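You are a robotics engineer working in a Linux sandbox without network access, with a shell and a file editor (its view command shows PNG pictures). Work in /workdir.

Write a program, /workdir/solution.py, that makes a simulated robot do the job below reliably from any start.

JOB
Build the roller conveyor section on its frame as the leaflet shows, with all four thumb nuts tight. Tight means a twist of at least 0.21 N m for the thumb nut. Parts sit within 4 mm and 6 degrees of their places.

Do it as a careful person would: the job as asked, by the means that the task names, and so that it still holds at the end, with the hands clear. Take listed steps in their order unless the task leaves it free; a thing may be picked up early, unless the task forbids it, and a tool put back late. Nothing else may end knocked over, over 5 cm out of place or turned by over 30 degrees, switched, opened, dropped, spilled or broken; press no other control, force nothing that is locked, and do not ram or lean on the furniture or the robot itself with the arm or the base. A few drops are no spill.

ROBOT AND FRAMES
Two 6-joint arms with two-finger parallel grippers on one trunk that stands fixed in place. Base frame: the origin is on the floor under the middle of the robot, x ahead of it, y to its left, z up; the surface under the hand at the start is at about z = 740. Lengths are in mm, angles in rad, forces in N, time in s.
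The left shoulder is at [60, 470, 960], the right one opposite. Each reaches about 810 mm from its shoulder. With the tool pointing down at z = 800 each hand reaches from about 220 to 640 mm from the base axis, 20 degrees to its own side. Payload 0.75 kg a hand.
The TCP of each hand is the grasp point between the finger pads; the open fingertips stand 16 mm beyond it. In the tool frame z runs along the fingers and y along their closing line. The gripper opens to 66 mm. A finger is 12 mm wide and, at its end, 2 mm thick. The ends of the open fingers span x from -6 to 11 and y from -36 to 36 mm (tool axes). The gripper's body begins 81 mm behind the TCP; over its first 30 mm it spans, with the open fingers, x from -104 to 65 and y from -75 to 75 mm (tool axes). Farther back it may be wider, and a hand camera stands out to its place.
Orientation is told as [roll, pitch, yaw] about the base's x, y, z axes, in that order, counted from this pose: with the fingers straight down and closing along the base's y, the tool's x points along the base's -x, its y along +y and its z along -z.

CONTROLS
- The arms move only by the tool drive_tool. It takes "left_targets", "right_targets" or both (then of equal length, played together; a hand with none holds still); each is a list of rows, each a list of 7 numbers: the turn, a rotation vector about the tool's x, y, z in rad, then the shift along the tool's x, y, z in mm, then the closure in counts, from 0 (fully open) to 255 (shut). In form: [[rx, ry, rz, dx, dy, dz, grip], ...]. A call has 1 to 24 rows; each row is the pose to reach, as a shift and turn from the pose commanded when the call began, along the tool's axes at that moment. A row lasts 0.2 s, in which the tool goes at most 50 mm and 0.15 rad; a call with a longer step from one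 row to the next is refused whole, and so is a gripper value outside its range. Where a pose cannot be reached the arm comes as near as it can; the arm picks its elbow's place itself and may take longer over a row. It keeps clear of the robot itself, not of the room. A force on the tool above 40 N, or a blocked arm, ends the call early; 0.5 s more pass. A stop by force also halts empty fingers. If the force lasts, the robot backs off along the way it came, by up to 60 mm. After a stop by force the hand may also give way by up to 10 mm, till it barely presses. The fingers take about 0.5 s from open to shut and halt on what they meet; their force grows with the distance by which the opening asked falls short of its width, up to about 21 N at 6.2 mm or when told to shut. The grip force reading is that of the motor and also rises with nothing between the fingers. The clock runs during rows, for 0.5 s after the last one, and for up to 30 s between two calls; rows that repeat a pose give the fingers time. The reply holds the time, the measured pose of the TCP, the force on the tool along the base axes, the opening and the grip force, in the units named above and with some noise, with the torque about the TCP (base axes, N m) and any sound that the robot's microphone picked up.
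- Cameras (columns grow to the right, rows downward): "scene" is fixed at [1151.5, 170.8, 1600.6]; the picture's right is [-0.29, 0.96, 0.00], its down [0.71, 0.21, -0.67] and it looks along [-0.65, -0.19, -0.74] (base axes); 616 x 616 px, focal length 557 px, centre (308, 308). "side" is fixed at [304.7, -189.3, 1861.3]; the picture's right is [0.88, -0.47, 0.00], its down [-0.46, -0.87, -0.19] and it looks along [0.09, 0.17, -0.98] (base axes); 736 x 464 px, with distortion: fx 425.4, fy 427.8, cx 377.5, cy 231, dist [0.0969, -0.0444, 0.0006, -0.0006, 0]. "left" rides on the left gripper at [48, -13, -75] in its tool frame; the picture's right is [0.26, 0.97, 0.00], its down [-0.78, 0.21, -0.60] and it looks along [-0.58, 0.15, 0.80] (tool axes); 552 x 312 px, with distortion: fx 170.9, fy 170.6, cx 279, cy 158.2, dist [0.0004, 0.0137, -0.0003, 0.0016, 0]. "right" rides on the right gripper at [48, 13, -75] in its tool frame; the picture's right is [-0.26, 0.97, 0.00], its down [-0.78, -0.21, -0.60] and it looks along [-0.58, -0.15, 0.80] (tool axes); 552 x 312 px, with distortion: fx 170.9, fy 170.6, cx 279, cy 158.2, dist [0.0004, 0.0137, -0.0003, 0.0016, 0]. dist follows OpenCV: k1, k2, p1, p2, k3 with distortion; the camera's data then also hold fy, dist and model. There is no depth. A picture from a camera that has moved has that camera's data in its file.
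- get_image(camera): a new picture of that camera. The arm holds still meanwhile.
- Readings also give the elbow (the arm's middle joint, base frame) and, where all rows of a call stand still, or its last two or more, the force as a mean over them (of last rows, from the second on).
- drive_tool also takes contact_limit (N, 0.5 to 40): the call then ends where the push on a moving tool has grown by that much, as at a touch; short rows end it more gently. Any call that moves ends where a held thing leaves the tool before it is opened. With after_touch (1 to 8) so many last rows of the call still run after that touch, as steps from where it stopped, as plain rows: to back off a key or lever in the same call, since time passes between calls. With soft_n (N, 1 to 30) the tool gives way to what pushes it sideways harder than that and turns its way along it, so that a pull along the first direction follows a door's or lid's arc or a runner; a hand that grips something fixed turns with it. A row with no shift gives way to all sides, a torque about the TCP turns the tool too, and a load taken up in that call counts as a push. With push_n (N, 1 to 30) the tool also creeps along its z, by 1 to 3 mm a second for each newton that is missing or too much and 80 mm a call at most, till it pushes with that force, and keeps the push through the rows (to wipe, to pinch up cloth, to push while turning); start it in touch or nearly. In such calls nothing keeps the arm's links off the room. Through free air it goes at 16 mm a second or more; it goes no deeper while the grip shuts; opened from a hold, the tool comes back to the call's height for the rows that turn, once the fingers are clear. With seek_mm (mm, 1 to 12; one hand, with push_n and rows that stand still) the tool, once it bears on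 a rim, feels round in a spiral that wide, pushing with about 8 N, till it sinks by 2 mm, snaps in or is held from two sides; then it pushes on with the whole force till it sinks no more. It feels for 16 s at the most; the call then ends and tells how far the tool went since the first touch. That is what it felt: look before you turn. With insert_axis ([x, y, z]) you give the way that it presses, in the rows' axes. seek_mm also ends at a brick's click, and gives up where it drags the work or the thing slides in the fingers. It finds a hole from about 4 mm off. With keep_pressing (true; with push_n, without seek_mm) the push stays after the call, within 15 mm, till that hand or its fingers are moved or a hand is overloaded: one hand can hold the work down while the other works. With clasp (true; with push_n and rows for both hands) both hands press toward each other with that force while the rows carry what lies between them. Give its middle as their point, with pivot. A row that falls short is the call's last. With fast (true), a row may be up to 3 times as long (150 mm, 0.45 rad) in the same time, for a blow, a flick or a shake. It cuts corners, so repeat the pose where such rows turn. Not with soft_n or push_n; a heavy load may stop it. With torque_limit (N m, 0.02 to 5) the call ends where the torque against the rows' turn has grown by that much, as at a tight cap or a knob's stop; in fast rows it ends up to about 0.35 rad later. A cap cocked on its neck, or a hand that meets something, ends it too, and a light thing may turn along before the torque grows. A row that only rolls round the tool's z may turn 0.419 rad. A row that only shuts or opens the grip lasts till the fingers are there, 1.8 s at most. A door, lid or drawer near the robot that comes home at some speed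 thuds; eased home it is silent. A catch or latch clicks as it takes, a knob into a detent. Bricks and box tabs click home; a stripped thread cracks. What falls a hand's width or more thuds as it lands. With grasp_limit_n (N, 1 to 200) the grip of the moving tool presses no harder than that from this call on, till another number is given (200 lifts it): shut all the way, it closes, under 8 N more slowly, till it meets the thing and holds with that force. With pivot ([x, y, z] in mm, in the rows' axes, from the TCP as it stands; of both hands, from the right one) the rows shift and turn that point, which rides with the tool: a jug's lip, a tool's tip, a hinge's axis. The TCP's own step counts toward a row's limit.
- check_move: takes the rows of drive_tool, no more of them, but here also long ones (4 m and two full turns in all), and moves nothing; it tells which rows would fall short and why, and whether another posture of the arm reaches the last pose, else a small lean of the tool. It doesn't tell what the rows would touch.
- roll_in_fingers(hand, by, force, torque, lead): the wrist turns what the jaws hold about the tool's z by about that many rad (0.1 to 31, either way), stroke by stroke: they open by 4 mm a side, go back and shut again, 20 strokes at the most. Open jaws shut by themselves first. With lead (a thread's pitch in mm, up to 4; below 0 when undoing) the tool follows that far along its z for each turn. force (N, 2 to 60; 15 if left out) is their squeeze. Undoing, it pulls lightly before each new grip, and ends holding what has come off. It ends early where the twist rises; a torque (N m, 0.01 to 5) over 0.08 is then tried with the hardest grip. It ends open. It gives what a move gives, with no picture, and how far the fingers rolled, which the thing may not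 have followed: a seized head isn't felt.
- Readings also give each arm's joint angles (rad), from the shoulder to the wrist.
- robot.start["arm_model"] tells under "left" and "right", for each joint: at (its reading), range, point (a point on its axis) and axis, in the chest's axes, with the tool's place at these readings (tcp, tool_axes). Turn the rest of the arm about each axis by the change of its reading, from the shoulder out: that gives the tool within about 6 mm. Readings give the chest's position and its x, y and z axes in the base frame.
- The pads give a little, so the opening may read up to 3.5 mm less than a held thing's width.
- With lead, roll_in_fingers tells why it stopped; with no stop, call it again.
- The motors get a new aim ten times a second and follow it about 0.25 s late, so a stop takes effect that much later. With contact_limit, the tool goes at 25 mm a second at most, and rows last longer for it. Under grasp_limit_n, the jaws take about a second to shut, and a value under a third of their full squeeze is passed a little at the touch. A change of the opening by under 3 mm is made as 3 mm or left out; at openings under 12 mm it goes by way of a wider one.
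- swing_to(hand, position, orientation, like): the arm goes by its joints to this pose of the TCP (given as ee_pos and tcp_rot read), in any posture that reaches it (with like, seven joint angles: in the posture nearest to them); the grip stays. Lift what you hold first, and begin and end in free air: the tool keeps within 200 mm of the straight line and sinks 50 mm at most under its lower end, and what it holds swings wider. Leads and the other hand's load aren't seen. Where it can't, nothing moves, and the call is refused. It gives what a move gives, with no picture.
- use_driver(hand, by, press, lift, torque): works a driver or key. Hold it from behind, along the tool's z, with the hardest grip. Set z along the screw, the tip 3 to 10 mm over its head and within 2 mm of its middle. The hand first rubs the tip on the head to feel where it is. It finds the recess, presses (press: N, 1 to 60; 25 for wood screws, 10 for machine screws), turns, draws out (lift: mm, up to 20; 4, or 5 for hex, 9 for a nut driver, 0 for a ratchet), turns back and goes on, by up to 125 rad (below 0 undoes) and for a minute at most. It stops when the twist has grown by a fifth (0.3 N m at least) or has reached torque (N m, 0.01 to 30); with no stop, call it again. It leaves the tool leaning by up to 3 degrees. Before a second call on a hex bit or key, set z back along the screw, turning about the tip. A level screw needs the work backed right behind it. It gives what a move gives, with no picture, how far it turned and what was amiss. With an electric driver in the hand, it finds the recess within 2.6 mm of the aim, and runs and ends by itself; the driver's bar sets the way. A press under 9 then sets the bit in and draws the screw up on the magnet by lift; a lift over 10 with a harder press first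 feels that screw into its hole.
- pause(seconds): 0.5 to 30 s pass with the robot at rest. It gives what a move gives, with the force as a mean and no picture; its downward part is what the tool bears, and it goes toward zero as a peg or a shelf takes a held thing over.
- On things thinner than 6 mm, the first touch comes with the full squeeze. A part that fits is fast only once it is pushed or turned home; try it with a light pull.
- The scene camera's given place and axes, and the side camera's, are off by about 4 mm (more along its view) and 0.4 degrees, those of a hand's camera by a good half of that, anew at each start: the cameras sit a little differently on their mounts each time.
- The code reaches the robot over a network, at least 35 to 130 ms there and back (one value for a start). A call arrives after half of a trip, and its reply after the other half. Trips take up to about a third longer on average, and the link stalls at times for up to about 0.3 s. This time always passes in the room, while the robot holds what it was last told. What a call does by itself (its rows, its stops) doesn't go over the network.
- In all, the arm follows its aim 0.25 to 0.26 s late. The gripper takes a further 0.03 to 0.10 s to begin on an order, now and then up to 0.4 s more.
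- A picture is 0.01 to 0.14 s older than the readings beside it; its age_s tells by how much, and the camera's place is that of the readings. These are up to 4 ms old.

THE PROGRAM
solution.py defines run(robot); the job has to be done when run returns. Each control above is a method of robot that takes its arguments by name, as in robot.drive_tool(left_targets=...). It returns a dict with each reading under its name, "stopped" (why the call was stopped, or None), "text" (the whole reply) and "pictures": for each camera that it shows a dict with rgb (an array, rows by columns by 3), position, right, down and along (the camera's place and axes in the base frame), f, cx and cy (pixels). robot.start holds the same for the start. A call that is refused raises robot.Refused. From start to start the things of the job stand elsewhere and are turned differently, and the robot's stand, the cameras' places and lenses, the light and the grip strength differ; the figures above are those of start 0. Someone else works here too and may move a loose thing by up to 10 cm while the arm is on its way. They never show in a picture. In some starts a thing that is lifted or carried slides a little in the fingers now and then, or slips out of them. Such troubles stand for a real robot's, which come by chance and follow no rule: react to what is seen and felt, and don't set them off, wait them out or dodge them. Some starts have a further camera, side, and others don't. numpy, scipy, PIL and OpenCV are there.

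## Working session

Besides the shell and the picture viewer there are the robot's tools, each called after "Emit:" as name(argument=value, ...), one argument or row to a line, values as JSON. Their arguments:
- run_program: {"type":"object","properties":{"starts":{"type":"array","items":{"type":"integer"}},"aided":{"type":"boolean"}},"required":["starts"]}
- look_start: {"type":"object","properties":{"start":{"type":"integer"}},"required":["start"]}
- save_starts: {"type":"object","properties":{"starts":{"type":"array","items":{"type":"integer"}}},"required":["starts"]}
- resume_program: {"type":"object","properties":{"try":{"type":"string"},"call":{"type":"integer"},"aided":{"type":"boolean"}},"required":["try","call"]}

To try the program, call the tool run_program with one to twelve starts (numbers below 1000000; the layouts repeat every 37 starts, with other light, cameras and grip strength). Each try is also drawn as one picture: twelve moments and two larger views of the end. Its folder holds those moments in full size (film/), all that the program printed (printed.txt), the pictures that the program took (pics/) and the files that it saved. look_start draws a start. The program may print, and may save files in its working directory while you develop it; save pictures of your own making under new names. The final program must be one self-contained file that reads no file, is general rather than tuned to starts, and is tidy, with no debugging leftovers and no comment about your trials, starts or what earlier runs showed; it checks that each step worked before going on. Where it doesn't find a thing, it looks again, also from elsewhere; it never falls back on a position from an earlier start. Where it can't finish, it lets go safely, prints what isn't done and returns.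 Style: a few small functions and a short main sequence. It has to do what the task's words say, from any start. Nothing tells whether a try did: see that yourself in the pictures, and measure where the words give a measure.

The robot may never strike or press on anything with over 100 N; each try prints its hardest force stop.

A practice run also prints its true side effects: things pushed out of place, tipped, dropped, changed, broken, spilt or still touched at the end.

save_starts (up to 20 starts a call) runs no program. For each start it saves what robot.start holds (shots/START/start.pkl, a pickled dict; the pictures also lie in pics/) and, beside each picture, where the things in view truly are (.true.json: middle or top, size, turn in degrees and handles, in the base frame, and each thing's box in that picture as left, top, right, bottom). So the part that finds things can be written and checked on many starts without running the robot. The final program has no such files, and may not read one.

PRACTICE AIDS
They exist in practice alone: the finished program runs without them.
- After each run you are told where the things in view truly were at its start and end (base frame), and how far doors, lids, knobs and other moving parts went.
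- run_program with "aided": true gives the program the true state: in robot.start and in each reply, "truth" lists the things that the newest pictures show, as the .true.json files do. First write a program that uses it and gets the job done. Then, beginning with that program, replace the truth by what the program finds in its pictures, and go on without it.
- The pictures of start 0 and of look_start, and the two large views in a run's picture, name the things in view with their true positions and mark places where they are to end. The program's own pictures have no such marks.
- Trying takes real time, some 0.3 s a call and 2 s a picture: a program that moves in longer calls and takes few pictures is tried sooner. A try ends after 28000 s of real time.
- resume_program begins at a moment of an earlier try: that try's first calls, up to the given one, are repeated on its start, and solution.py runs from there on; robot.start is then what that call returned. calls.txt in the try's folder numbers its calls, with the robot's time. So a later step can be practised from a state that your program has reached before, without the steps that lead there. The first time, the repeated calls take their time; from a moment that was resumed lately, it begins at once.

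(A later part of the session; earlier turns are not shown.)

View /workdir/v/a.png

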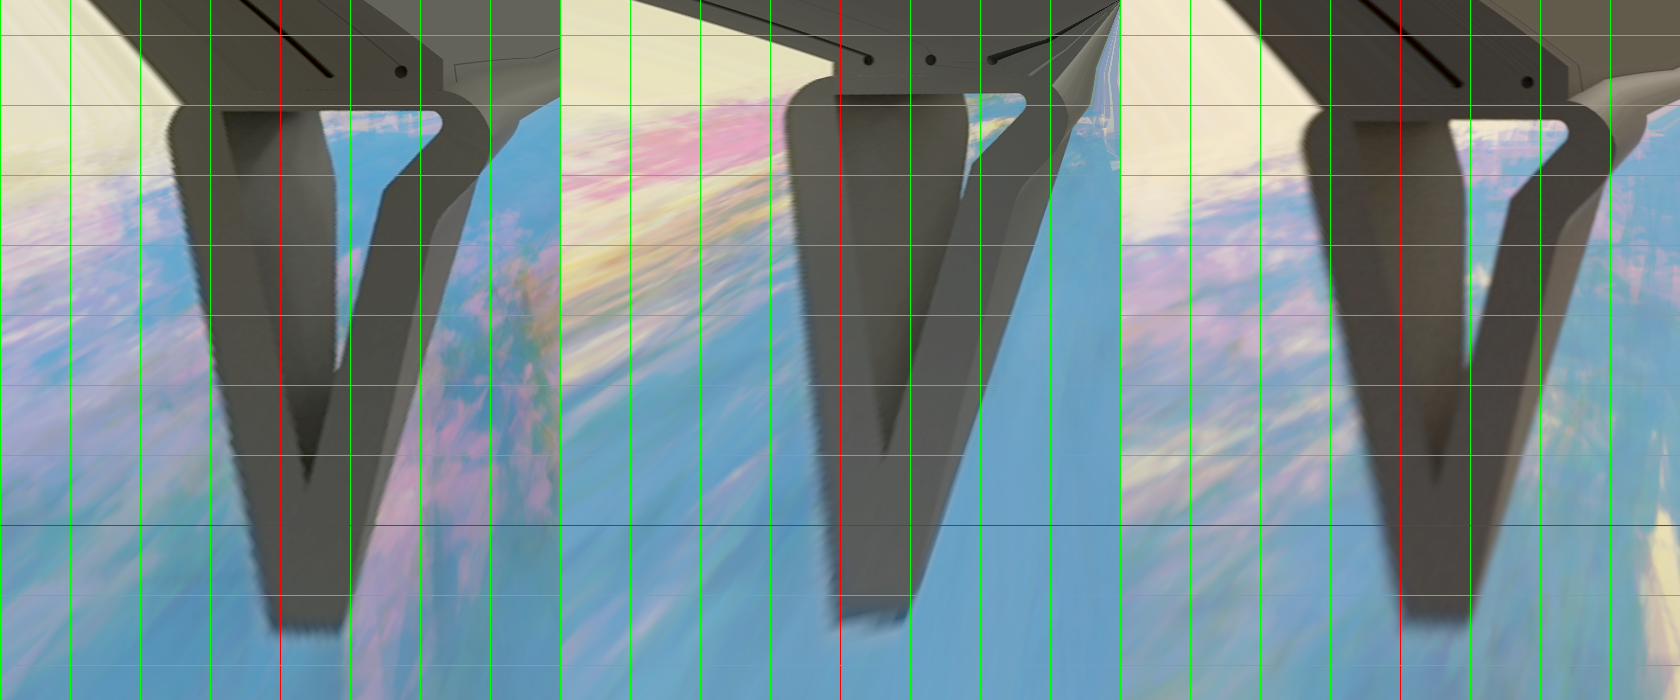

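View /workdir/v/b.png

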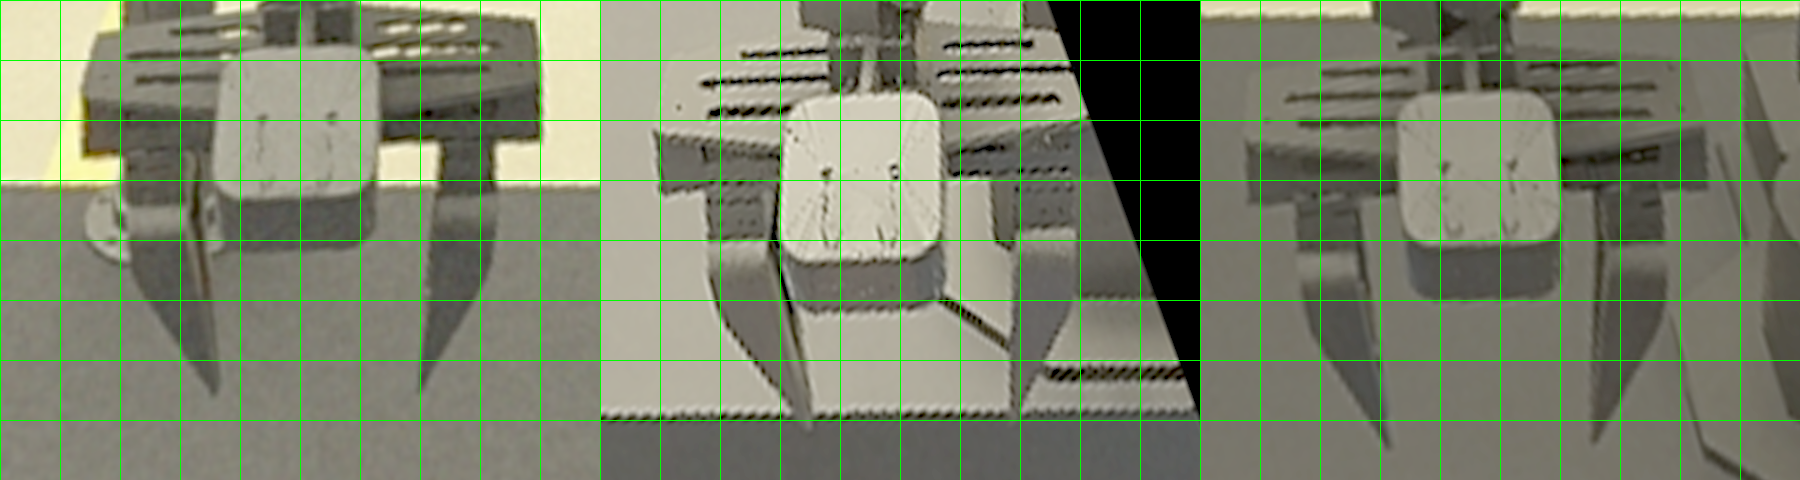

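```bash
cd /workdir; ls; cat kin.py; cat trk.py
```

```text
__pycache__
cal1.pkl
cal1.py
cal2.py
cal3.pkl
cal3.py
cal4.py
cal5.pkl
cal5.py
crop.py
dev.py
explore.py
fing.py
kin.py
mont.py
ortho.py
pics
runs
shots
solution.py
start0
tab.py
trk.py
v
import numpy as np
from scipy.spatial.transform import Rotation as Rot
R0=np.diag([-1.,1,-1])
def rpy2R(r): return Rot.from_euler('xyz',r).as_matrix()@R0
def R2rpy(R): return Rot.from_matrix(R@R0).as_euler('xyz')
def rv(v): return Rot.from_rotvec(v).as_matrix()
def fk_model(m,q):
    R=np.eye(3);t=np.zeros(3)
    for i in range(7):
        a=np.array(m['axis'][i]); 
        if not a.any(): continue
        a=a/np.linalg.norm(a); p=np.array(m['point'][i])
        Ri=rv(a*(q[i]-m['at'][i])); t=t+R@(p-Ri@p); R=R@Ri
    return R@np.array(m['tcp'])+t+[0,0,960], R@np.array(m['tool_axes']).T
def zero_model(m):
    R=np.eye(3);t=np.zeros(3);out=[]
    for i in range(7):
        a=np.array(m['axis'][i]); 
        if not a.any(): continue
        a=a/np.linalg.norm(a); p=np.array(m['point'][i])
        out.append((R@p+t,R@a))
        Ri=rv(a*(0-m['at'][i])); t=t+R@(p-Ri@p); R=R@Ri
    return out,R@np.array(m['tcp'])+t,R@np.array(m['tool_axes']).T
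def Ry(a): c,s=np.cos(a),np.sin(a); return np.array([[c,0,s],[0,1,0],[-s,0,c]])
def Rz(a): c,s=np.cos(a),np.sin(a); return np.array([[c,-s,0],[s,c,0],[0,0,1]])
SG={'left':-1,'right':1}
LIM=np.array([[-3.054,3.054],[-1.815,1.2217],[0.035,3.107],[-3.054,3.054],[-1.8326,2.199],[-3.054,3.054]])
def T_(R,p): T=np.eye(4); T[:3,:3]=R; T[:3,3]=p; return T
def fk(h,q):
    s=SG[h]; S=np.array([60,-470*s,960.])
    R=Rz(s*q[0])@Ry(q[1]); p=S+R@[59.55,0,300]; R=R@Ry(q[2]); p=p+R@[0,0,300]
    R=R@Rz(s*q[3])@Ry(q[4])@Rz(s*q[5]); return T_(R,p+R[:,2]*199.7)
def ik(h,T):
    s=SG[h]; S=np.array([60,-470*s,960.]); w=T[:3,3]-199.7*T[:3,2]-S
    a=np.arctan2(w[1],w[0]); r=np.hypot(w[0],w[1]); d=np.linalg.norm(w); L=np.hypot(59.55,300); b=np.arctan2(59.55,300)
    c=(d*d-L*L-300**2)/(2*L*300)
    if abs(c)>1: return None
    e=np.arccos(c); q2=np.arctan2(r,w[2])-np.arctan2(300*np.sin(e),L+300*np.cos(e))-b; q3=e+b
    M=(Rz(a)@Ry(q2+q3)).T@T[:3,:3]
    q=np.array([s*a,q2,q3,s*np.arctan2(M[1,2],M[0,2]),np.arccos(M[2,2]),s*np.arctan2(M[2,1],-M[2,0])])
    return q if (q>=LIM[:,0]).all() and (q<=LIM[:,1]).all() else None
def q6(r,h): return np.delete(np.array(r[h+'_joint angles']),2)
def pose(r,h): return T_(rpy2R(r[h+'_tcp_rot']),r[h+'_ee_pos'])
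import cv2,numpy as np
from kin import *
from scipy.spatial.transform import Rotation as Rot
def inv(T): return T_(T[:3,:3].T,-T[:3,:3].T@T[:3,3])
def ap(T,P): return P@T[:3,:3].T+T[:3,3]
def expm(x): return T_(rv(x[:3]),x[3:])
def logm(T): return np.r_[Rot.from_matrix(T[:3,:3]).as_rotvec(),T[:3,3]]
class View:
    def __init__(s,p):
        s.rgb=p['rgb']; s.img=p['rgb'].astype(np.float32)
        U,_,V=np.linalg.svd(np.array([p['right'],p['down'],p['along']]).T)
        s.T=T_(U@V,p['position']); s.f=np.array([p['f'],p.get('fy',p['f'])]); s.c=np.array([p['cx'],p['cy']])-OFF
        s.k=np.array(p.get('dist',np.zeros(5))); s.h,s.w=s.img.shape[:2]; s.mask=np.zeros((s.h,s.w),bool)
    def pix(s,P):
        z=np.maximum(P[...,2],1e-3); x=P[...,0]/z; y=P[...,1]/z; k1,k2,p1,p2,k3=s.k
        r2=np.minimum(x*x+y*y,5); g=1+r2*(k1+r2*(k2+r2*k3))
        return np.stack([x*g+2*p1*x*y+p2*(r2+2*x*x),y*g+p1*(r2+2*y*y)+2*p2*x*y],-1)*s.f+s.c
    def ray(s,uv):
        uv=np.asarray(uv,float); d=np.concatenate([(uv-s.c)/s.f,np.ones(uv.shape[:-1]+(1,))],-1)
        for _ in range(8): d[...,:2]+=(uv-s.pix(d))/s.f*0.9
        return d
    def inside(s,uv,m=3): return (uv[...,0]>m)&(uv[...,0]<s.w-1-m)&(uv[...,1]>m)&(uv[...,1]<s.h-1-m)
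    def sample(s,a,uv): 
        uv=uv.astype(np.float32); return cv2.remap(a,uv[...,0],uv[...,1],cv2.INTER_LINEAR,borderMode=cv2.BORDER_REPLICATE)
    def dark_mask(s):
        m=(cv2.GaussianBlur(s.img,(0,0),1.).max(2)<50).astype(np.uint8)
        m=cv2.morphologyEx(m,cv2.MORPH_OPEN,np.ones((5,5)))
        s.mask=cv2.dilate(m,np.ones((7,7)))>0
OFF=0.5
def seg(a,b,step=4.,n=None):
    a=np.array(a,float);b=np.array(b,float); n=n or max(1,int(round(np.linalg.norm(b-a)/step)))
    t=(np.arange(n)+.5)/n
    return np.c_[a+t[:,None]*(b-a),np.tile((b-a)/np.linalg.norm(b-a),(n,1))]
def hidden(P,eye,boxes):
    if not len(boxes): return np.zeros(len(P),bool)
    d=eye-P; d=np.where(abs(d)<1e-9,1e-9,d); B=np.array(boxes,float)
    t0=(B[None,:,0]+.15-P[:,None])/d[:,None]; t1=(B[None,:,1]-.15-P[:,None])/d[:,None]
    lo=np.minimum(t0,t1).max(2); hi=np.maximum(t0,t1).min(2)
    return ((lo<hi)&(hi>0)&(lo<1)).any(1)
def box(x0,x1,y0,y1,z0,z1): return [[min(x0,x1),min(y0,y1),z0],[max(x0,x1),max(y0,y1),z1]]
FP=dict(H=46,L=170,Xi=72,Xw=84.2,Xo=105,Hf=32.7,Zb=2,Zc=4.9,c0a=166,c0b=138,c1a=24,c1b=-4,c2a=-138,c2b=-166,s0=135,sw=6.4,sx=89,sy=110,sr=3.9,sh=74,rib=-150,rg=5.5,rt=2.5,rx=64.6,Zs=34)
def frame_model(p,eye):
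    g=type('g',(),p); E=[];B=[]
    sl=g.s0-50*np.arange(6)
    for s in(-1,1):
        E+=[seg([s*g.Xo,-g.L,g.H],[s*g.Xo,g.L,g.H],n=60),seg([s*g.Xo,-g.L,g.Hf],[s*g.Xo,g.L,g.Hf],n=40),seg([s*g.Xi,-130,g.Zb],[s*g.Xi,-10,g.Zb],n=12),seg([s*g.Xi,30,g.Zb],[s*g.Xi,130,g.Zb],n=10)]
        ys=np.r_[g.L,np.c_[sl+g.sw,sl-g.sw].ravel(),-g.L]
        for a,b in zip(ys[::2],ys[1::2]):
            E.append(seg([s*g.Xi,a-2,g.H],[s*g.Xi,max(b,-136)+2,g.H],n=7 if b>-150 else 2)); B.append(box(s*g.Xi,s*g.Xw+s,a,b,g.Zb,g.H))
        for y in ys[1:-1]: E.append(seg([s*g.Xi+s,y,g.H],[s*g.Xw-s,y,g.H],n=3))
        for y in sl: E.append(seg([s*g.Xw,y-4,g.H],[s*g.Xw,y+4,g.H],n=2))
        for y in(-g.L,g.L):
            E+=[seg([s*g.Xi+s,y,g.H],[s*g.Xo-s,y,g.H],n=10),seg([s*g.Xi,y,g.Zb+4],[s*g.Xi,y,g.H-2],n=8),seg([s*g.Xo,y,g.Hf+1],[s*g.Xo,y,g.H-1],n=3)]
        B+=[box(s*g.Xi,s*g.Xw,-g.L,g.L,g.Zb,g.Zs),box(s*g.Xw,s*g.Xo,-g.L,g.L,g.Hf,g.H)]
        for k in(-1,1):
            a,b=g.rib+k*g.rg,g.rib+k*(g.rg+g.rt); B.append(box(s*g.rx,s*g.Xi,a,b,g.Zc,g.H))
            for y in(a,b): E.append(seg([s*g.rx+s,y,g.H],[s*g.Xi-s,y,g.H],n=2))
            E.append(seg([s*g.rx,a,g.H],[s*g.rx,b,g.H],n=1))
            c=np.array([s*g.sx,k*g.sy,0]); d=(eye-c)[:2]; d/=np.linalg.norm(d); n=np.array([-d[1],d[0],0])*g.sr
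            for o in(n,-n): E.append(seg(c+o+[0,0,g.H+3],c+o+[0,0,g.sh-3],n=5))
            B.append(box(c[0]-2.8,c[0]+2.8,c[1]-2.8,c[1]+2.8,g.H,g.sh))
    for a,b in[(g.c0a,g.c0b),(g.c1a,g.c1b),(g.c2a,g.c2b)]:
        B.append(box(-g.Xi,g.Xi,a,b,g.Zb,g.Zc))
        for y in(a,b): E.append(seg([-62,y,g.Zc],[62,y,g.Zc],n=24))
    E=np.vstack(E); return E,~hidden(E[:,:3],eye,B)
def normals(v,T,E):
    P=ap(T,E[:,:3]); uv=v.pix(P); t=v.pix(P+0.5*E[:,3:6]@T[:3,:3].T)-uv; l=np.linalg.norm(t,axis=1)+1e-9; t=t/l[:,None]
    ok=(P[:,2]>15)&v.inside(uv)&(abs(P[:,0])<2*P[:,2])&(l*P[:,2]>0.12*v.f[0])
    ok[ok]&=~v.mask[uv[ok,1].round().astype(int),uv[ok,0].round().astype(int)]
    return P,uv,np.c_[-t[:,1],t[:,0]],ok
def find_edges(v,uv,n,R):
    o=np.arange(-R-1,R+1.01,.5); t=np.c_[n[:,1],-n[:,0]]
    g=uv[:,None]+o[None,:,None]*n[:,None]
    pr=sum(v.sample(v.img,g+k*t[:,None]) for k in(-.8,0,.8))/3
    d=np.linalg.norm(pr[:,2:]-pr[:,:-2],axis=2); o=o[1:-1]
    pk=(d[:,1:-1]>=d[:,:-2])&(d[:,1:-1]>d[:,2:])
    sc=np.minimum(d[:,1:-1],40)*pk*np.exp(-.5*(o[1:-1]/(.6*R))**2)*(d[:,1:-1]>0.35*d.max(1,keepdims=True))
    i=sc.argmax(1)+1; r=np.arange(len(uv)); a,b,c=d[r,i-1],d[r,i],d[r,i+1]
    return o[i]+.25*(a-c)/np.minimum(a-2*b+c,-1e-6), np.where(sc.max(1)>0,b,0)
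def jac(v,T,E,n):
    P=E[:,:3]; uv=v.pix(ap(T,P)); J=[]
    for k in range(6):
        x=np.zeros(6); x[k]=1e-4 if k<3 else 1e-2
        J.append(((v.pix(ap(T@expm(x),P))-uv)*n).sum(1)/x[k])
    return np.array(J).T
def coarse(v,T,model,amp=0.13):
    E,vis=model(inv(T)[:3,3]); P,uv,n,ok=normals(v,T,E[vis]); P=P[ok][::2]; n=n[ok][::2]
    im=cv2.GaussianBlur(v.img,(0,0),1.); gx=cv2.Sobel(im,-1,1,0)/8; gy=cv2.Sobel(im,-1,0,1)/8
    a=(gx*gx-gy*gy).sum(2); b=(2*gx*gy).sum(2); m=(gx*gx+gy*gy).sum(2)+60
    G=cv2.GaussianBlur(np.dstack([a/m,b/m])*~v.mask[...,None],(0,0),1.5)
    c=np.c_[n[:,0]**2-n[:,1]**2,2*n[:,0]*n[:,1]]
    g=np.arange(-amp,amp+.001,.013); W=np.array(np.meshgrid(g,g,g[::2])).reshape(3,-1).T; W=W[np.linalg.norm(W,axis=1)<amp*1.05]
    piv=np.array([0,-14,88.])
    Q=np.einsum('kij,nj->kni',rv(W),P-piv)+piv; u=v.pix(Q)
    sc=((v.sample(G,u)*c).sum(2)*v.inside(u)).mean(1); R=rv(W[sc.argmax()])
    return T_(R,piv-R@piv)@T
def fit(v,T,model,Rs=(7,7,5,4,3,2.5,2,2),sig=(.1,20)):
    T0=T
    for R in Rs:
        E,vis=model(inv(T)[:3,3]); idx=np.flatnonzero(vis); P,uv,n,ok=normals(v,T,E[idx]); idx=idx[ok]; uv=uv[ok]; n=n[ok]
        if len(idx)<10: return T,dict(n=0,rms=9,frac=0)
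        d,st=find_edges(v,uv,n,R); J=jac(v,T,E[idx],n); x=np.zeros(6); w0=np.clip(st/25,0,1)*(st>7)
        Pm=np.diag([sig[0]**-2]*3+[sig[1]**-2]*3); x0=logm(inv(T0)@T)
        for it in range(6):
            r=d-J@x; w=w0/(1+(r/(R/5))**2)**2/.5**2
            H=J.T@(w[:,None]*J)+Pm; x=np.linalg.solve(H,J.T@(w*d)-Pm@x0)
        T=T@expm(x)
    r=d-J@x; good=(abs(r)<.8)&(st>7)
    return T,dict(n=good.sum(),frac=good.mean(),rms=np.sqrt((r[good]**2).mean()),idx=idx[good],n2=n[good],uv=(uv+d[:,None]*n)[good],w=w0[good],H=H)
def draw(v,T,model,k=2,im=None,col=(255,0,255)):
    if im is None: im=cv2.resize(v.rgb[:,:,::-1],None,fx=k,fy=k,interpolation=cv2.INTER_CUBIC)
    E,vis=model(inv(T)[:3,3]); P,uv,n,ok=normals(v,T,E[vis])
    for u in uv[ok]: cv2.circle(im,tuple(((u+.5)*k*16-8).astype(int)),16,col,-1,cv2.LINE_AA,4)
    return im
```

```bash
cd /workdir; cat solution.py; cat explore.py; cat dev.py; cat cal5.py; ls runs
```

```text
import sys
sys.path.insert(0,'/workdir')
from explore import *
from trk import *
def run(robot):
    c=X(robot); c.quiet=True
    c('swing_to',hand='right',position=[300,-480,1020],orientation=[0,0,0])
    h='left'; rec=[]
    def goq(qs,grip=0,tag=''):
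        nonlocal cmd
        rows=[[*logm(inv(cmd)@fk(h,q)),grip] for q in qs]; r=c('drive_tool',left_targets=rows); cmd=fk(h,qs[-1]); rec.append((tag,r['clock'],qs[-1],ik(h,pose(r,h)),r['left_wrist_force']))
    def wait(t,q,tag=''):
        r=c('pause',seconds=t); rec.append((tag,r['clock'],q,ik(h,pose(r,h)),r['left_wrist_force']))
    for p in([430,70,900],[380,300,880]):
        cmd=T_(rpy2R([0,0,-.5]),p); q0=ik(h,cmd)
        c('swing_to',hand=h,position=p,orientation=[0,0,-.5]); wait(.5,q0,'swing')
        for t in(1,2,4,8): wait(t,q0,'wait')
        for d in [.004]*5+[-.004]*10+[.004]*5:
            q0=q0+d*np.array([1,1,1,2,2,2]); goq([q0],tag='step')
        for amp in(.018,.01):
          for sg in(1,-1):
            goq([q0+sg*.025],tag='away'); 
            goq([q0+amp*(1-i/10)*(-1)**i*np.array([1,1,-1,2,2,2]) for i in range(11)],tag='dither'); wait(2,q0,'wait')
        for sg in(1,-1):
            goq([q0+sg*.025],tag='away'); goq([q0],tag='back'); wait(2,q0,'wait')
    pickle.dump(rec,open('rec.pkl','wb'))
    for g in(60,120,180,255):
        r=c('drive_tool',left_targets=[[0,0,0,0,0,0,g]]*3); print(g,r['left_gripper_width'],r['left_gripper_force']); c('get_image',camera='left')
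    c.save()
import sys,os,pickle,time
import numpy as np
from kin import *
np.set_printoptions(precision=2,suppress=True,linewidth=150)
class X:
    def __init__(s,robot): s.robot=robot; s.log=[('start',{},robot.start)]; s.r=robot.start; s.quiet=False
    def __call__(s,n,**k):
        try: r=getattr(s.robot,n)(**k)
        except s.robot.Refused as e:
            print(n,'REFUSED',e); return None
        s.log.append((n,k,r))
        if 'clock' in r:
            s.r=r; h=k.get('hand') or ('left' if 'left_targets' in k else 'right' if 'right_targets' in k else getattr(s,'h','left')); s.h=h
            if not s.quiet: print(n,r['clock'],h,r[h+'_ee_pos'],r[h+'_tcp_rot'],'F',r[h+'_wrist_force'],'w',r[h+'_gripper_width'],r[h+'_gripper_force'],r['stopped'] or '',{a:b for a,b in r.items() if not a.startswith(('left','right','chest')) and a not in('text','truth','pictures','clock','stopped')} or '')
        return r
    def shift(s,h,d,grip,n=None,**k):
        R=rpy2R(s.r[h+'_tcp_rot']); v=R.T@np.array(d,float); n=n or max(1,int(np.ceil(np.linalg.norm(v)/15)))
        return s('drive_tool',**{h+'_targets':[[0,0,0,*(v*(i+1)/n),grip] for i in range(n)]},**k)
    def save(s): pickle.dump(s.log,open('log.pkl','wb'))
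import cv2,numpy as np,pickle,json,glob
def load(s): return pickle.load(open(f'/workdir/shots/{s}/start.pkl','rb'))
def truth(s):
    T={}
    for f in glob.glob(f'/workdir/shots/{s}/pics/*.true.json'):
        for t in json.load(open(f))['things']: T[(t['name'],tuple(t['centre']))]=t
    return list(T.values())
def frame_xy(s):
    e=[t for t in truth(s) if t['name']=='end stop'][0]['centre']
    return np.array([e[0]-20,e[1]+365.])
def proj(p,P):
    P=np.asarray(P,float); d=P-np.array(p['position'])
    x=d@np.array(p['right']); y=d@np.array(p['down']); z=d@np.array(p['along'])
    x=x/z;y=y/z
    if 'dist' in p:
        k1,k2,p1,p2,k3=p['dist']; r2=x*x+y*y; f=1+k1*r2+k2*r2*r2+k3*r2**3
        x,y=x*f+2*p1*x*y+p2*(r2+2*x*x), y*f+p1*(r2+2*y*y)+2*p2*x*y
    return np.stack([p['f']*x+p['cx'],p.get('fy',p['f'])*y+p['cy']],-1)
def warp(p,o,u,v,w,h):
    U,V=np.meshgrid(np.arange(w),np.arange(h))
    P=np.array(o)+U[...,None]*np.array(u)+V[...,None]*np.array(v)
    m=proj(p,P).astype(np.float32)-0.5
    return cv2.remap(p['rgb'],m[...,0],m[...,1],cv2.INTER_CUBIC)
from trk import *
import pickle
from cal4 import grav
np.set_printoptions(precision=2,suppress=True,linewidth=200)
D=pickle.load(open('cal3.pkl','rb'))
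names=['q1','q2','q3','q4','q5','q6','mrx','mry','mrz','mx','my','mz','g2','g3','g5','brx','bry','brz','bx','by','bz','l1','l2','l3','f1','f2','f3','f4','f5','f6','g4','g6']
def fkp(h,q,p,T,f):
    s=SG[h]; g=grav(q); q=q+p[:6]+p[24:30]*f; q[[1,2,4]]+=p[12:15]*g
    q[3]+=p[30]*np.sin(q[3])*s; q[5]+=p[31]*s*T[2,1]
    R=rv(p[15:18])@Rz(s*q[0])@Ry(q[1]); o=np.array([60,-470*s,960.])+p[18:21]+R@[59.55,0,300+p[21]]; R=R@Ry(q[2]); o=o+R@[0,0,300+p[22]]
    R=R@Rz(s*q[3])@Ry(q[4])@Rz(s*q[5]); return T_(R,o+R[:,2]*(199.7+p[23]))
def pred(x,p): return fkp(x['h'],x['qq'],p,x['Tr'],x['f'])@expm(p[6:12])@x['M']
def err(x,p): return logm(inv(x['T'])@inv(pred(x,p))@x['C']@x['T'])
for x in D:
    q=ik(x['h'],x['Tr']); x['qq']=x['q'] if q is None else q; x['f']=np.tanh((ik(x['h'],x['cmd'])-x['qq'])/.004)
    x['M']=inv(fk(x['h'],x['qq']))@x['Cr']
    x['L']=np.linalg.cholesky(np.linalg.inv(2*np.linalg.inv(x['H'])+np.diag([.0005**2]*3+[.15**2]*3))).T
sc=np.r_[.02,.02,.02,.05,.05,.05,[.004]*3,[2.5]*3,[.01]*3,[.005]*3,[5]*3,[3]*3,[.002]*6,.02,.02]
base=list(range(12))
sets={'jm':base,'+g':base+[12,13,14],'+bt':base+[18,19,20],'+l':base+[21,22,23],'+g+l':base+[12,13,14,21,22,23],'+g+bt':base+[12,13,14,18,19,20],'+g+b':list(range(21)),'+g+b+l':list(range(24)),'+f':list(range(30)),'all':list(range(32))}
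G={}
for s in [3,6,10,7]:
  for h in SG:
    d=[x for x in D if x['s']==s and x['h']==h]; p=np.zeros(32)
    for it in range(3):
        r=np.array([x['L']@err(x,p) for x in d]); J=np.array([[ (x['L']@err(x,p+np.eye(32)[k]*sc[k]*1e-3)-r[i])/1e-3 for k in range(32)] for i,x in enumerate(d)]).transpose(0,2,1)
        y=J@(p/sc)-r; w=np.ones(len(d))
        for k in range(5):
            A=(J*w[:,None,None]).reshape(-1,32); z=np.linalg.solve(A.T@A+np.eye(32),A.T@(y*w[:,None]).ravel()); w=1/np.sqrt(1+((J@z-y)**2).sum(1)/20)
        p=z*sc
    G[s,h]=(d,J,y,w,p); print(s,h[0],p*np.where(sc<1,57.3,1))
for name,ix in sets.items():
    out=[];ev=0
    for (s,h),(d,J,y,w,p) in G.items():
        E=[]
        A=(J[:,:,ix]*w[:,None,None]).reshape(-1,len(ix)); b=(y*w[:,None]).ravel(); H=A.T@A+np.eye(len(ix)); z=np.linalg.solve(H,A.T@b); ev+=((A@z-b)**2).sum()+z@z+np.linalg.slogdet(H)[1]
        for t in range(4):
            tr=np.arange(len(d))%4==t
            A=(J[tr][:,:,ix]*w[tr,None,None]).reshape(-1,len(ix)); z=np.linalg.solve(A.T@A+np.eye(len(ix)),A.T@(y[tr]*w[tr,None]).ravel())
            for i in np.flatnonzero(~tr):
                x=d[i]; e=np.linalg.solve(x['L'],J[i][:,ix]@z-y[i]); tcp=ap(inv(x['C']@x['T']),x['Tr'][:3,3]); E.append([np.linalg.norm(e[:3])*57.3,np.linalg.norm(e[3:]+np.cross(e[:3],tcp))])
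        out.append(np.r_[np.median(E,0),np.percentile(E,90,axis=0)])
    print(name,'ev %.0f'%ev,np.mean(out,0))
pickle.dump({k:(v[4],v[0][0]['M']) for k,v in G.items()},open('cal5.pkl','wb'))
002_start1
004_start3
005_start3
006_start3
007_start10
007_start3
007_start6
007_start7
008_start3
009_start3
```

View /workdir/start0/pics/000_scene.png

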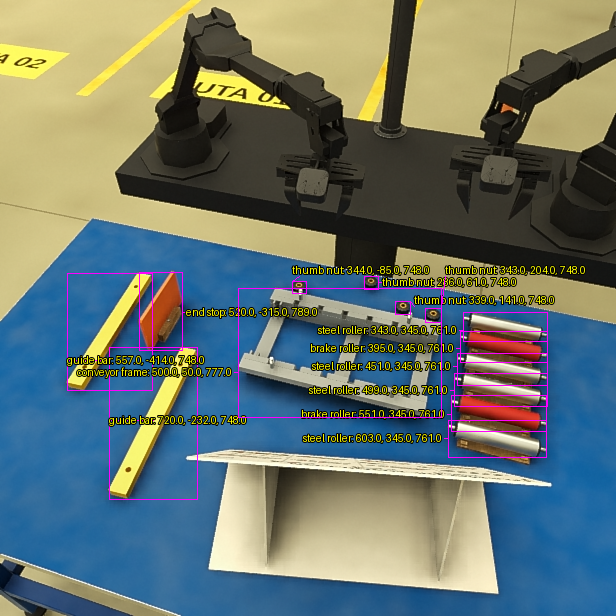

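View /workdir/start0/pics/000_side.png

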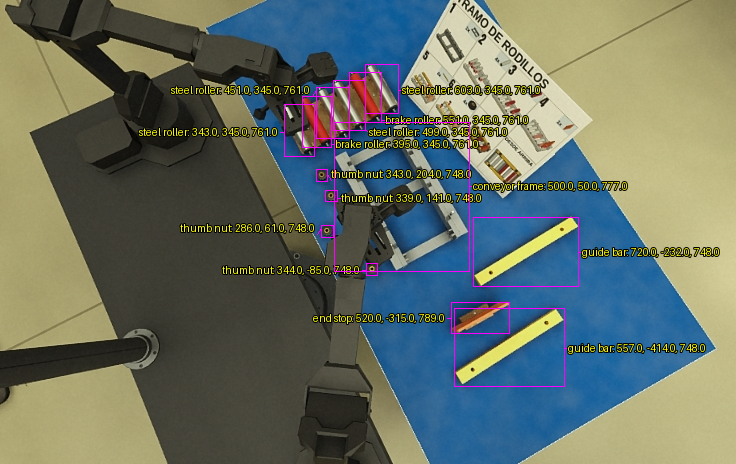

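View /workdir/start0/pics/000_right.png

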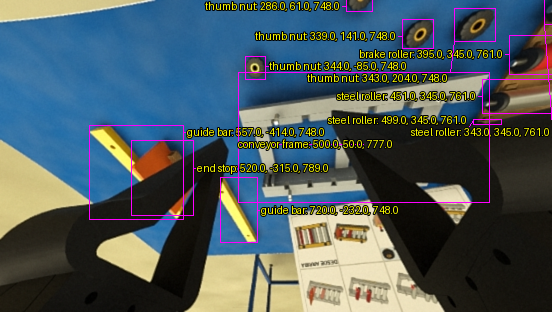

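```bash
cd /workdir; cat tab.py; python3 tab.py | head -60; cat shots/0/pics/000_scene.true.json | head -c 3000; cat cal4.py | head -20
```

```text
import json,glob,pickle,numpy as np
for s in range(40):
    T={}
    for f in glob.glob(f'shots/{s}/pics/*.true.json'):
        for t in json.load(open(f))['things']:
            T[(t['name'],tuple(t['centre']))]=t
    st=pickle.load(open(f'shots/{s}/start.pkl','rb'))
    print('==',s,list(st['pictures']), 'scene',st['pictures']['scene']['position'], st['pictures']['scene']['f'], 'side', st['pictures'].get('side',{}).get('position'), st['chest position'])
    for n in ['conveyor frame','end stop','guide bar','thumb nut']:
        print('  ',n,[(*map(int,t['centre'][:2]),int(t['yaw'])) for k,t in T.items() if k[0]==n], [t['size'] for k,t in T.items() if k[0]==n][:1])
    print('   rollers',sorted([(*map(int,t['centre'][:2]),k[0][0],int(t['yaw'])) for k,t in T.items() if 'roller' in k[0]]))
    o=[k for k in T if k[0] not in ['conveyor frame','end stop','guide bar','thumb nut','steel roller','brake roller']]
    if o: print(o)
== 0 ['scene', 'right', 'left', 'side'] scene [1151.5  170.8 1600.6] 556.8 side [ 304.7 -189.3 1861.3] [-0.1, -0.0, 960.1]
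   conveyor frame [(500, 50, -90)] [[340.0, 210.0, 74.0]]
   end stop [(520, -315, -90)] [[6.0, 141.0, 88.0]]
   guide bar [(720, -232, 3), (557, -414, -177)] [[300.0, 30.0, 16.0]]
   thumb nut [(339, 141, 167), (344, -85, 42), (286, 61, 13), (343, 204, -88)] [[30.0, 30.0, 17.0]]
   rollers [(343, 345, 's', 0), (395, 345, 'b', 0), (451, 345, 's', 180), (499, 345, 's', 0), (551, 345, 'b', 0), (603, 345, 's', 0)]
== 1 ['scene', 'right', 'left', 'side'] scene [ 921.9  451.3 1703.3] 506.3 side [ 171.1   99.  1861.6] [-0.1, -0.0, 960.1]
   conveyor frame [(600, 50, -90)] [[340.0, 210.0, 74.0]]
   end stop [(620, -315, -90)] [[6.0, 141.0, 88.0]]
   guide bar [(607, -439, -15), (591, -230, 3)] [[300.0, 30.0, 16.0]]
   thumb nut [(454, 165, -177), (385, 358, -147), (432, -16, 138), (401, 149, -158)] [[30.0, 30.0, 17.0]]
   rollers [(443, 345, 's', 0), (495, 345, 'b', 0), (551, 345, 's', 180), (599, 345, 's', 0), (651, 345, 'b', 0), (703, 345, 's', 0)]
== 2 ['scene', 'right', 'left', 'side'] scene [ 132.9 -678.6 1525.2] 536.8 side [ 581.8  171.  1805.2] [-0.0, 0.1, 960.0]
   conveyor frame [(550, -50, -90)] [[340.0, 210.0, 74.0]]
   end stop [(570, -415, -90)] [[6.0, 141.0, 88.0]]
   guide bar [(544, -286, -1), (544, -354, -177)] [[300.0, 30.0, 16.0]]
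   thumb nut [(333, 242, 37), (383, -22, -139), (403, -176, -146), (340, -198, -173)] [[30.0, 30.0, 17.0]]
   rollers [(393, 245, 's', 0), (445, 245, 'b', 0), (501, 245, 's', 180), (549, 245, 's', 0), (601, 245, 'b', 0), (653, 245, 's', 0)]
== 3 ['scene', 'right', 'left', 'side'] scene [  22.7  790.2 1382.3] 846.2 side [  10.3  313.4 2138.2] [0.1, 0.0, 960.0]
   conveyor frame [(500, 50, -90)] [[340.0, 210.0, 74.0]]
   end stop [(520, -315, -90)] [[6.0, 141.0, 88.0]]
   guide bar [(459, -168, -1), (584, -268, 0)] [[300.0, 30.0, 16.0]]
   thumb nut [(349, -114, -140), (327, 179, -138), (347, 64, 86), (298, -25, -43)] [[30.0, 30.0, 17.0]]
   rollers [(343, 345, 's', 0), (395, 345, 'b', 0), (451, 345, 's', 180), (499, 345, 's', 0), (551, 345, 'b', 0), (603, 345, 's', 0)]
== 4 ['scene', 'right', 'left', 'side'] scene [ 431.7 1008.4 1647.7] 820.8 side [ 314.8  268.  2015.3] [0.0, 0.1, 959.9]
   conveyor frame [(600, -50, -90)] [[340.0, 210.0, 74.0]]
   end stop [(620, -415, -90)] [[6.0, 141.0, 88.0]]
   guide bar [(590, -257, 1), (639, -369, -3)] [[300.0, 30.0, 16.0]]
   thumb nut [(429, -57, 66), (412, 32, 92), (394, 102, 81), (407, -186, -11)] [[30.0, 30.0, 17.0]]
   rollers [(443, 245, 's', 0), (495, 245, 'b', 0), (551, 245, 's', 180), (599, 245, 's', 0), (651, 245, 'b', 0), (703, 245, 's', 0)]
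== 5 ['scene', 'right', 'left', 'side'] scene [ 127.1 -677.  1922.1] 846.2 side [ -77.1 -106.6 2087.9] [0.2, 0.0, 959.9]
   conveyor frame [(500, 50, -90)] [[340.0, 210.0, 74.0]]
   end stop [(520, -315, -90)] [[6.0, 141.0, 88.0]]
   guide bar [(489, -180, 3), (464, -249, 0)] [[300.0, 30.0, 16.0]]
   thumb nut [(313, 223, 33), (644, 194, -95), (297, 95, -7), (321, -8, 89)] [[30.0, 30.0, 17.0]]
   rollers [(343, 345, 's', 0), (395, 345, 'b', 0), (451, 345, 's', 180), (499, 345, 's', 0), (551, 345, 'b', 0), (603, 345, 's', 0)]
== 6 ['scene', 'right', 'left', 'side'] scene [ 834.4  407.9 1606. ] 524.7 side [  82.  -101.  1779.1] [-0.2, -0.0, 959.9]
   conveyor frame [(500, 0, -90)] [[340.0, 210.0, 74.0]]
   end stop [(520, -365, -90)] [[6.0, 141.0, 88.0]]
   guide bar [(460, -220, -4), (440, -310, 1)] [[300.0, 30.0, 16.0]]
   thumb nut [(340, -98, 71), (283, 26, -17), (326, -153, 73), (348, -38, -17)] [[30.0, 30.0, 17.0]]
   rollers [(343, 295, 's', 0), (395, 295, 'b', 0), (451, 295, 's', 180), (499, 295, 's', 0), (551, 295, 'b', 0), (603, 295, 's', 0)]
== 7 ['scene', 'right', 'left', 'side'] scene [1022.5 -665.4 1828.4] 787.3 side [ 118.6  320.9 2096.4] [-0.0, 0.4, 960.2]
   conveyor frame [(550, 0, -90)] [[340.0, 210.0, 74.0]]
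   end stop [(570, -365, -90)] [[6.0, 141.0, 88.0]]
   guide bar [(561, -213, 2), (498, -303, 2)] [[300.0, 30.0, 16.0]]
   thumb nut [(403, -142, 174), (340, 151, -41), (405, 64, 120), (357, -23, -174)] [[30.0, 30.0, 17.0]]
   rollers [(393, 295, 's', 0), (445, 295, 'b', 0), (501, 295, 's', 180), (549, 295, 's', 0), (601, 295, 'b', 0), (653, 295, 's', 0)]
== 8 ['scene', 'right', 'left', 'side'] scene [ 414.6  674.3 1472.1] 550.4 side [ 295.4   41.5 1816. ] [0.1, -0.0, 959.9]
   conveyor frame [(550, -50, -90)] [[340.0, 210.0, 74.0]]
   end stop [(570, -415, -90)] [[6.0, 141.0, 88.0]]
   guide bar [(487, -273, 5), (535, -342, 2)] [[300.0, 30.0, 16.0]]
   thumb nut [(388, -6, -80), (407, 123, 178), (371, -73, -31), (333, 36, -26)] [[30.0, 30.0, 17.0]]
   rollers [(393, 245, 's', 0), (445, 245, 'b', 0), (501, 245, 's', 180), (549, 245, 's', 0), (601, 245, 'b', 0), (653, 245, 's', 0)]
== 9 ['scene', 'right', 'left', 'side'] scene [ 682.5  427.  1674.3] 556.2 side [   6.3  326.4 2098.9] [-0.1, 0.1, 960.2]
   conveyor frame [(500, 0, -90)] [[340.0, 210.0, 74.0]]
   end stop [(520, -365, -90)] [[6.0, 141.0, 88.0]]
   guide bar [(459, -219, 4), (471, -304, -5)] [[300.0, 30.0, 16.0]]
   thumb nut [(311, 106, 157), (326, 25, 10), (294, -71, 68), (340, -141, -170)] [[30.0, 30.0, 17.0]]
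   rollers [(343, 295, 's', 0), (395, 295, 'b', 0), (451, 295, 's', 180), (499, 295, 's', 0), (551, 295, 'b', 0), (603, 295, 's', 0)]
{"time_s": 0.0, "things": [{"name": "steel roller", "centre": [343.0, 345.0, 761.0], "size": [30.0, 30.0, 162.0], "yaw": 0.0, "tilt": 90, "foot_top_z": [744.0, 777.0], "box": [463, 312, 547, 341]}, {"name": "steel roller", "centre": [451.0, 345.0, 761.0], "size": [30.0, 30.0, 162.0], "yaw": 180.0, "tilt": 90, "foot_top_z": [744.0, 778.0], "box": [457, 353, 547, 385]}, {"name": "steel roller", "centre": [499.0, 345.0, 761.0], "size": [30.0, 30.0, 162.0], "yaw": 0.0, "tilt": 90, "foot_top_z": [744.0, 777.0], "box": [454, 373, 547, 406]}, {"name": "brake roller", "centre": [395.0, 345.0, 761.0], "size": [30.0, 30.0, 162.0], "yaw": 0.0, "tilt": 90, "foot_top_z": [744.0, 777.0], "box": [460, 331, 547, 362]}, {"name": "steel roller", "centre": [603.0, 345.0, 761.0], "size": [30.0, 30.0, 162.0], "yaw": 0.0, "tilt": 90, "foot_top_z": [744.0, 777.0], "box": [448, 420, 546, 457]}, {"name": "brake roller", "centre": [551.0, 345.0, 761.0], "size": [30.0, 30.0, 162.0], "yaw": 0.0, "tilt": 90, "foot_top_z": [744.0, 777.0], "box": [451, 395, 546, 431]}, {"name": "end stop", "centre": [520.0, -315.0, 789.0], "size": [6.0, 141.0, 88.0], "yaw": -90.0, "tilt": 0, "foot_top_z": [745.0, 833.0], "box": [139, 272, 182, 350]}, {"name": "guide bar", "centre": [720.0, -232.0, 748.0], "size": [300.0, 30.0, 16.0], "yaw": 3.0, "tilt": 0, "foot_top_z": [740.0, 756.0], "box": [109, 347, 197, 499]}, {"name": "guide bar", "centre": [557.0, -414.0, 748.0], "size": [300.0, 30.0, 16.0], "yaw": -177.0, "tilt": 0, "foot_top_z": [740.0, 756.0], "box": [67, 273, 152, 390]}, {"name": "thumb nut", "centre": [339.0, 141.0, 748.0], "size": [30.0, 30.0, 17.0], "yaw": 167.0, "tilt": 0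, "foot_top_z": [740.0, 757.0], "box": [395, 301, 410, 314]}, {"name": "thumb nut", "centre": [344.0, -85.0, 748.0], "size": [30.0, 30.0, 17.0], "yaw": 42.0, "tilt": 0, "foot_top_z": [740.0, 757.0], "box": [292, 281, 306, 293]}, {"name": "thumb nut", "centre": [286.0, 61.0, 748.0], "size": [30.0, 30.0, 17.0], "yaw": 13.0, "tilt": 0, "foot_top_z": [740.0, 757.0], "box": [364, 276, 378, 289]}, {"name": "thumb nut", "centre": [343.0, 204.0, 748.0], "size": [30.0, 30.0, 17.0], "yaw": -88.0, "tilt": 0, "foot_top_z": [740.0, 757.0], "box": [425, 308, 441, 322]}, {"name": "conveyor frame", "centre": [500.0, 50.0, 777.0], "size": [340.0, 210.0, 74.0], "yaw": -90.0, "tilt": 0, "foot_top_z": [740.0, 814.0], "box": [238, 288, 441, 417]}]}from trk import *
import pickle
from scipy.optimize import least_squares
np.set_printoptions(precision=2,suppress=True,linewidth=190)
D=pickle.load(open('cal3.pkl','rb'))
def grav(q):
    r1=59.55*np.cos(q[1])+300*np.sin(q[1]); s23=np.sin(q[1]+q[2]); R=Ry(q[1]+q[2])@Rz(q[3])@Ry(q[4]); zx=R[0,2]
    t5=-(Ry(q[1]+q[2])@Rz(q[3]))[:,1]@np.cross(R[:,2],[0,0,1.])
    t3=(1.3*300*s23+.7*100*zx)/400; t2=(2.2*r1+400*t3)/1000
    return np.array([t2,t3,t5])
def pred(x,p,h):
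    q=ik(h,x['Tr']); 
    if q is None: q=x['q']
    g=grav(q); dq=p[:6].copy(); dq[[1,2,4]]+=p[12:15]*g
    qc=ik(h,x['cmd']); dq+=p[21:27]*np.tanh((qc-q)/.004)
    T=fk(h,q+dq)@inv(fk(h,q))@x['Tr']; S=T_(np.eye(3),[60,-470*SG[h],960])
    return S@expm(p[15:21])@inv(S)@T@expm(p[6:12])@inv(x['Tr'])@x['Cr']
def res(p,d,h):
    out=[]
    for x in d:Traceback (most recent call last):
  File "/workdir/tab.py", line 8, in <module>
    print('==',s,list(st['pictures']), 'scene',st['pictures']['scene']['position'], st['pictures']['scene']['f'], 'side', st['pictures'].get('side',{}).get('position'), st['chest position'])
    ~~~~~^^^^^^^^^^^^^^^^^^^^^^^^^^^^^^^^^^^^^^^^^^^^^^^^^^^^^^^^^^^^^^^^^^^^^^^^^^^^^^^^^^^^^^^^^^^^^^^^^^^^^^^^^^^^^^^^^^^^^^^^^^^^^^^^^^^^^^^^^^^^^^^^^^^^^^^^^^^^^^^^^^^^^^^^^^^^^^^^^^^^^
BrokenPipeError: [Errno 32] Broken pipe
```

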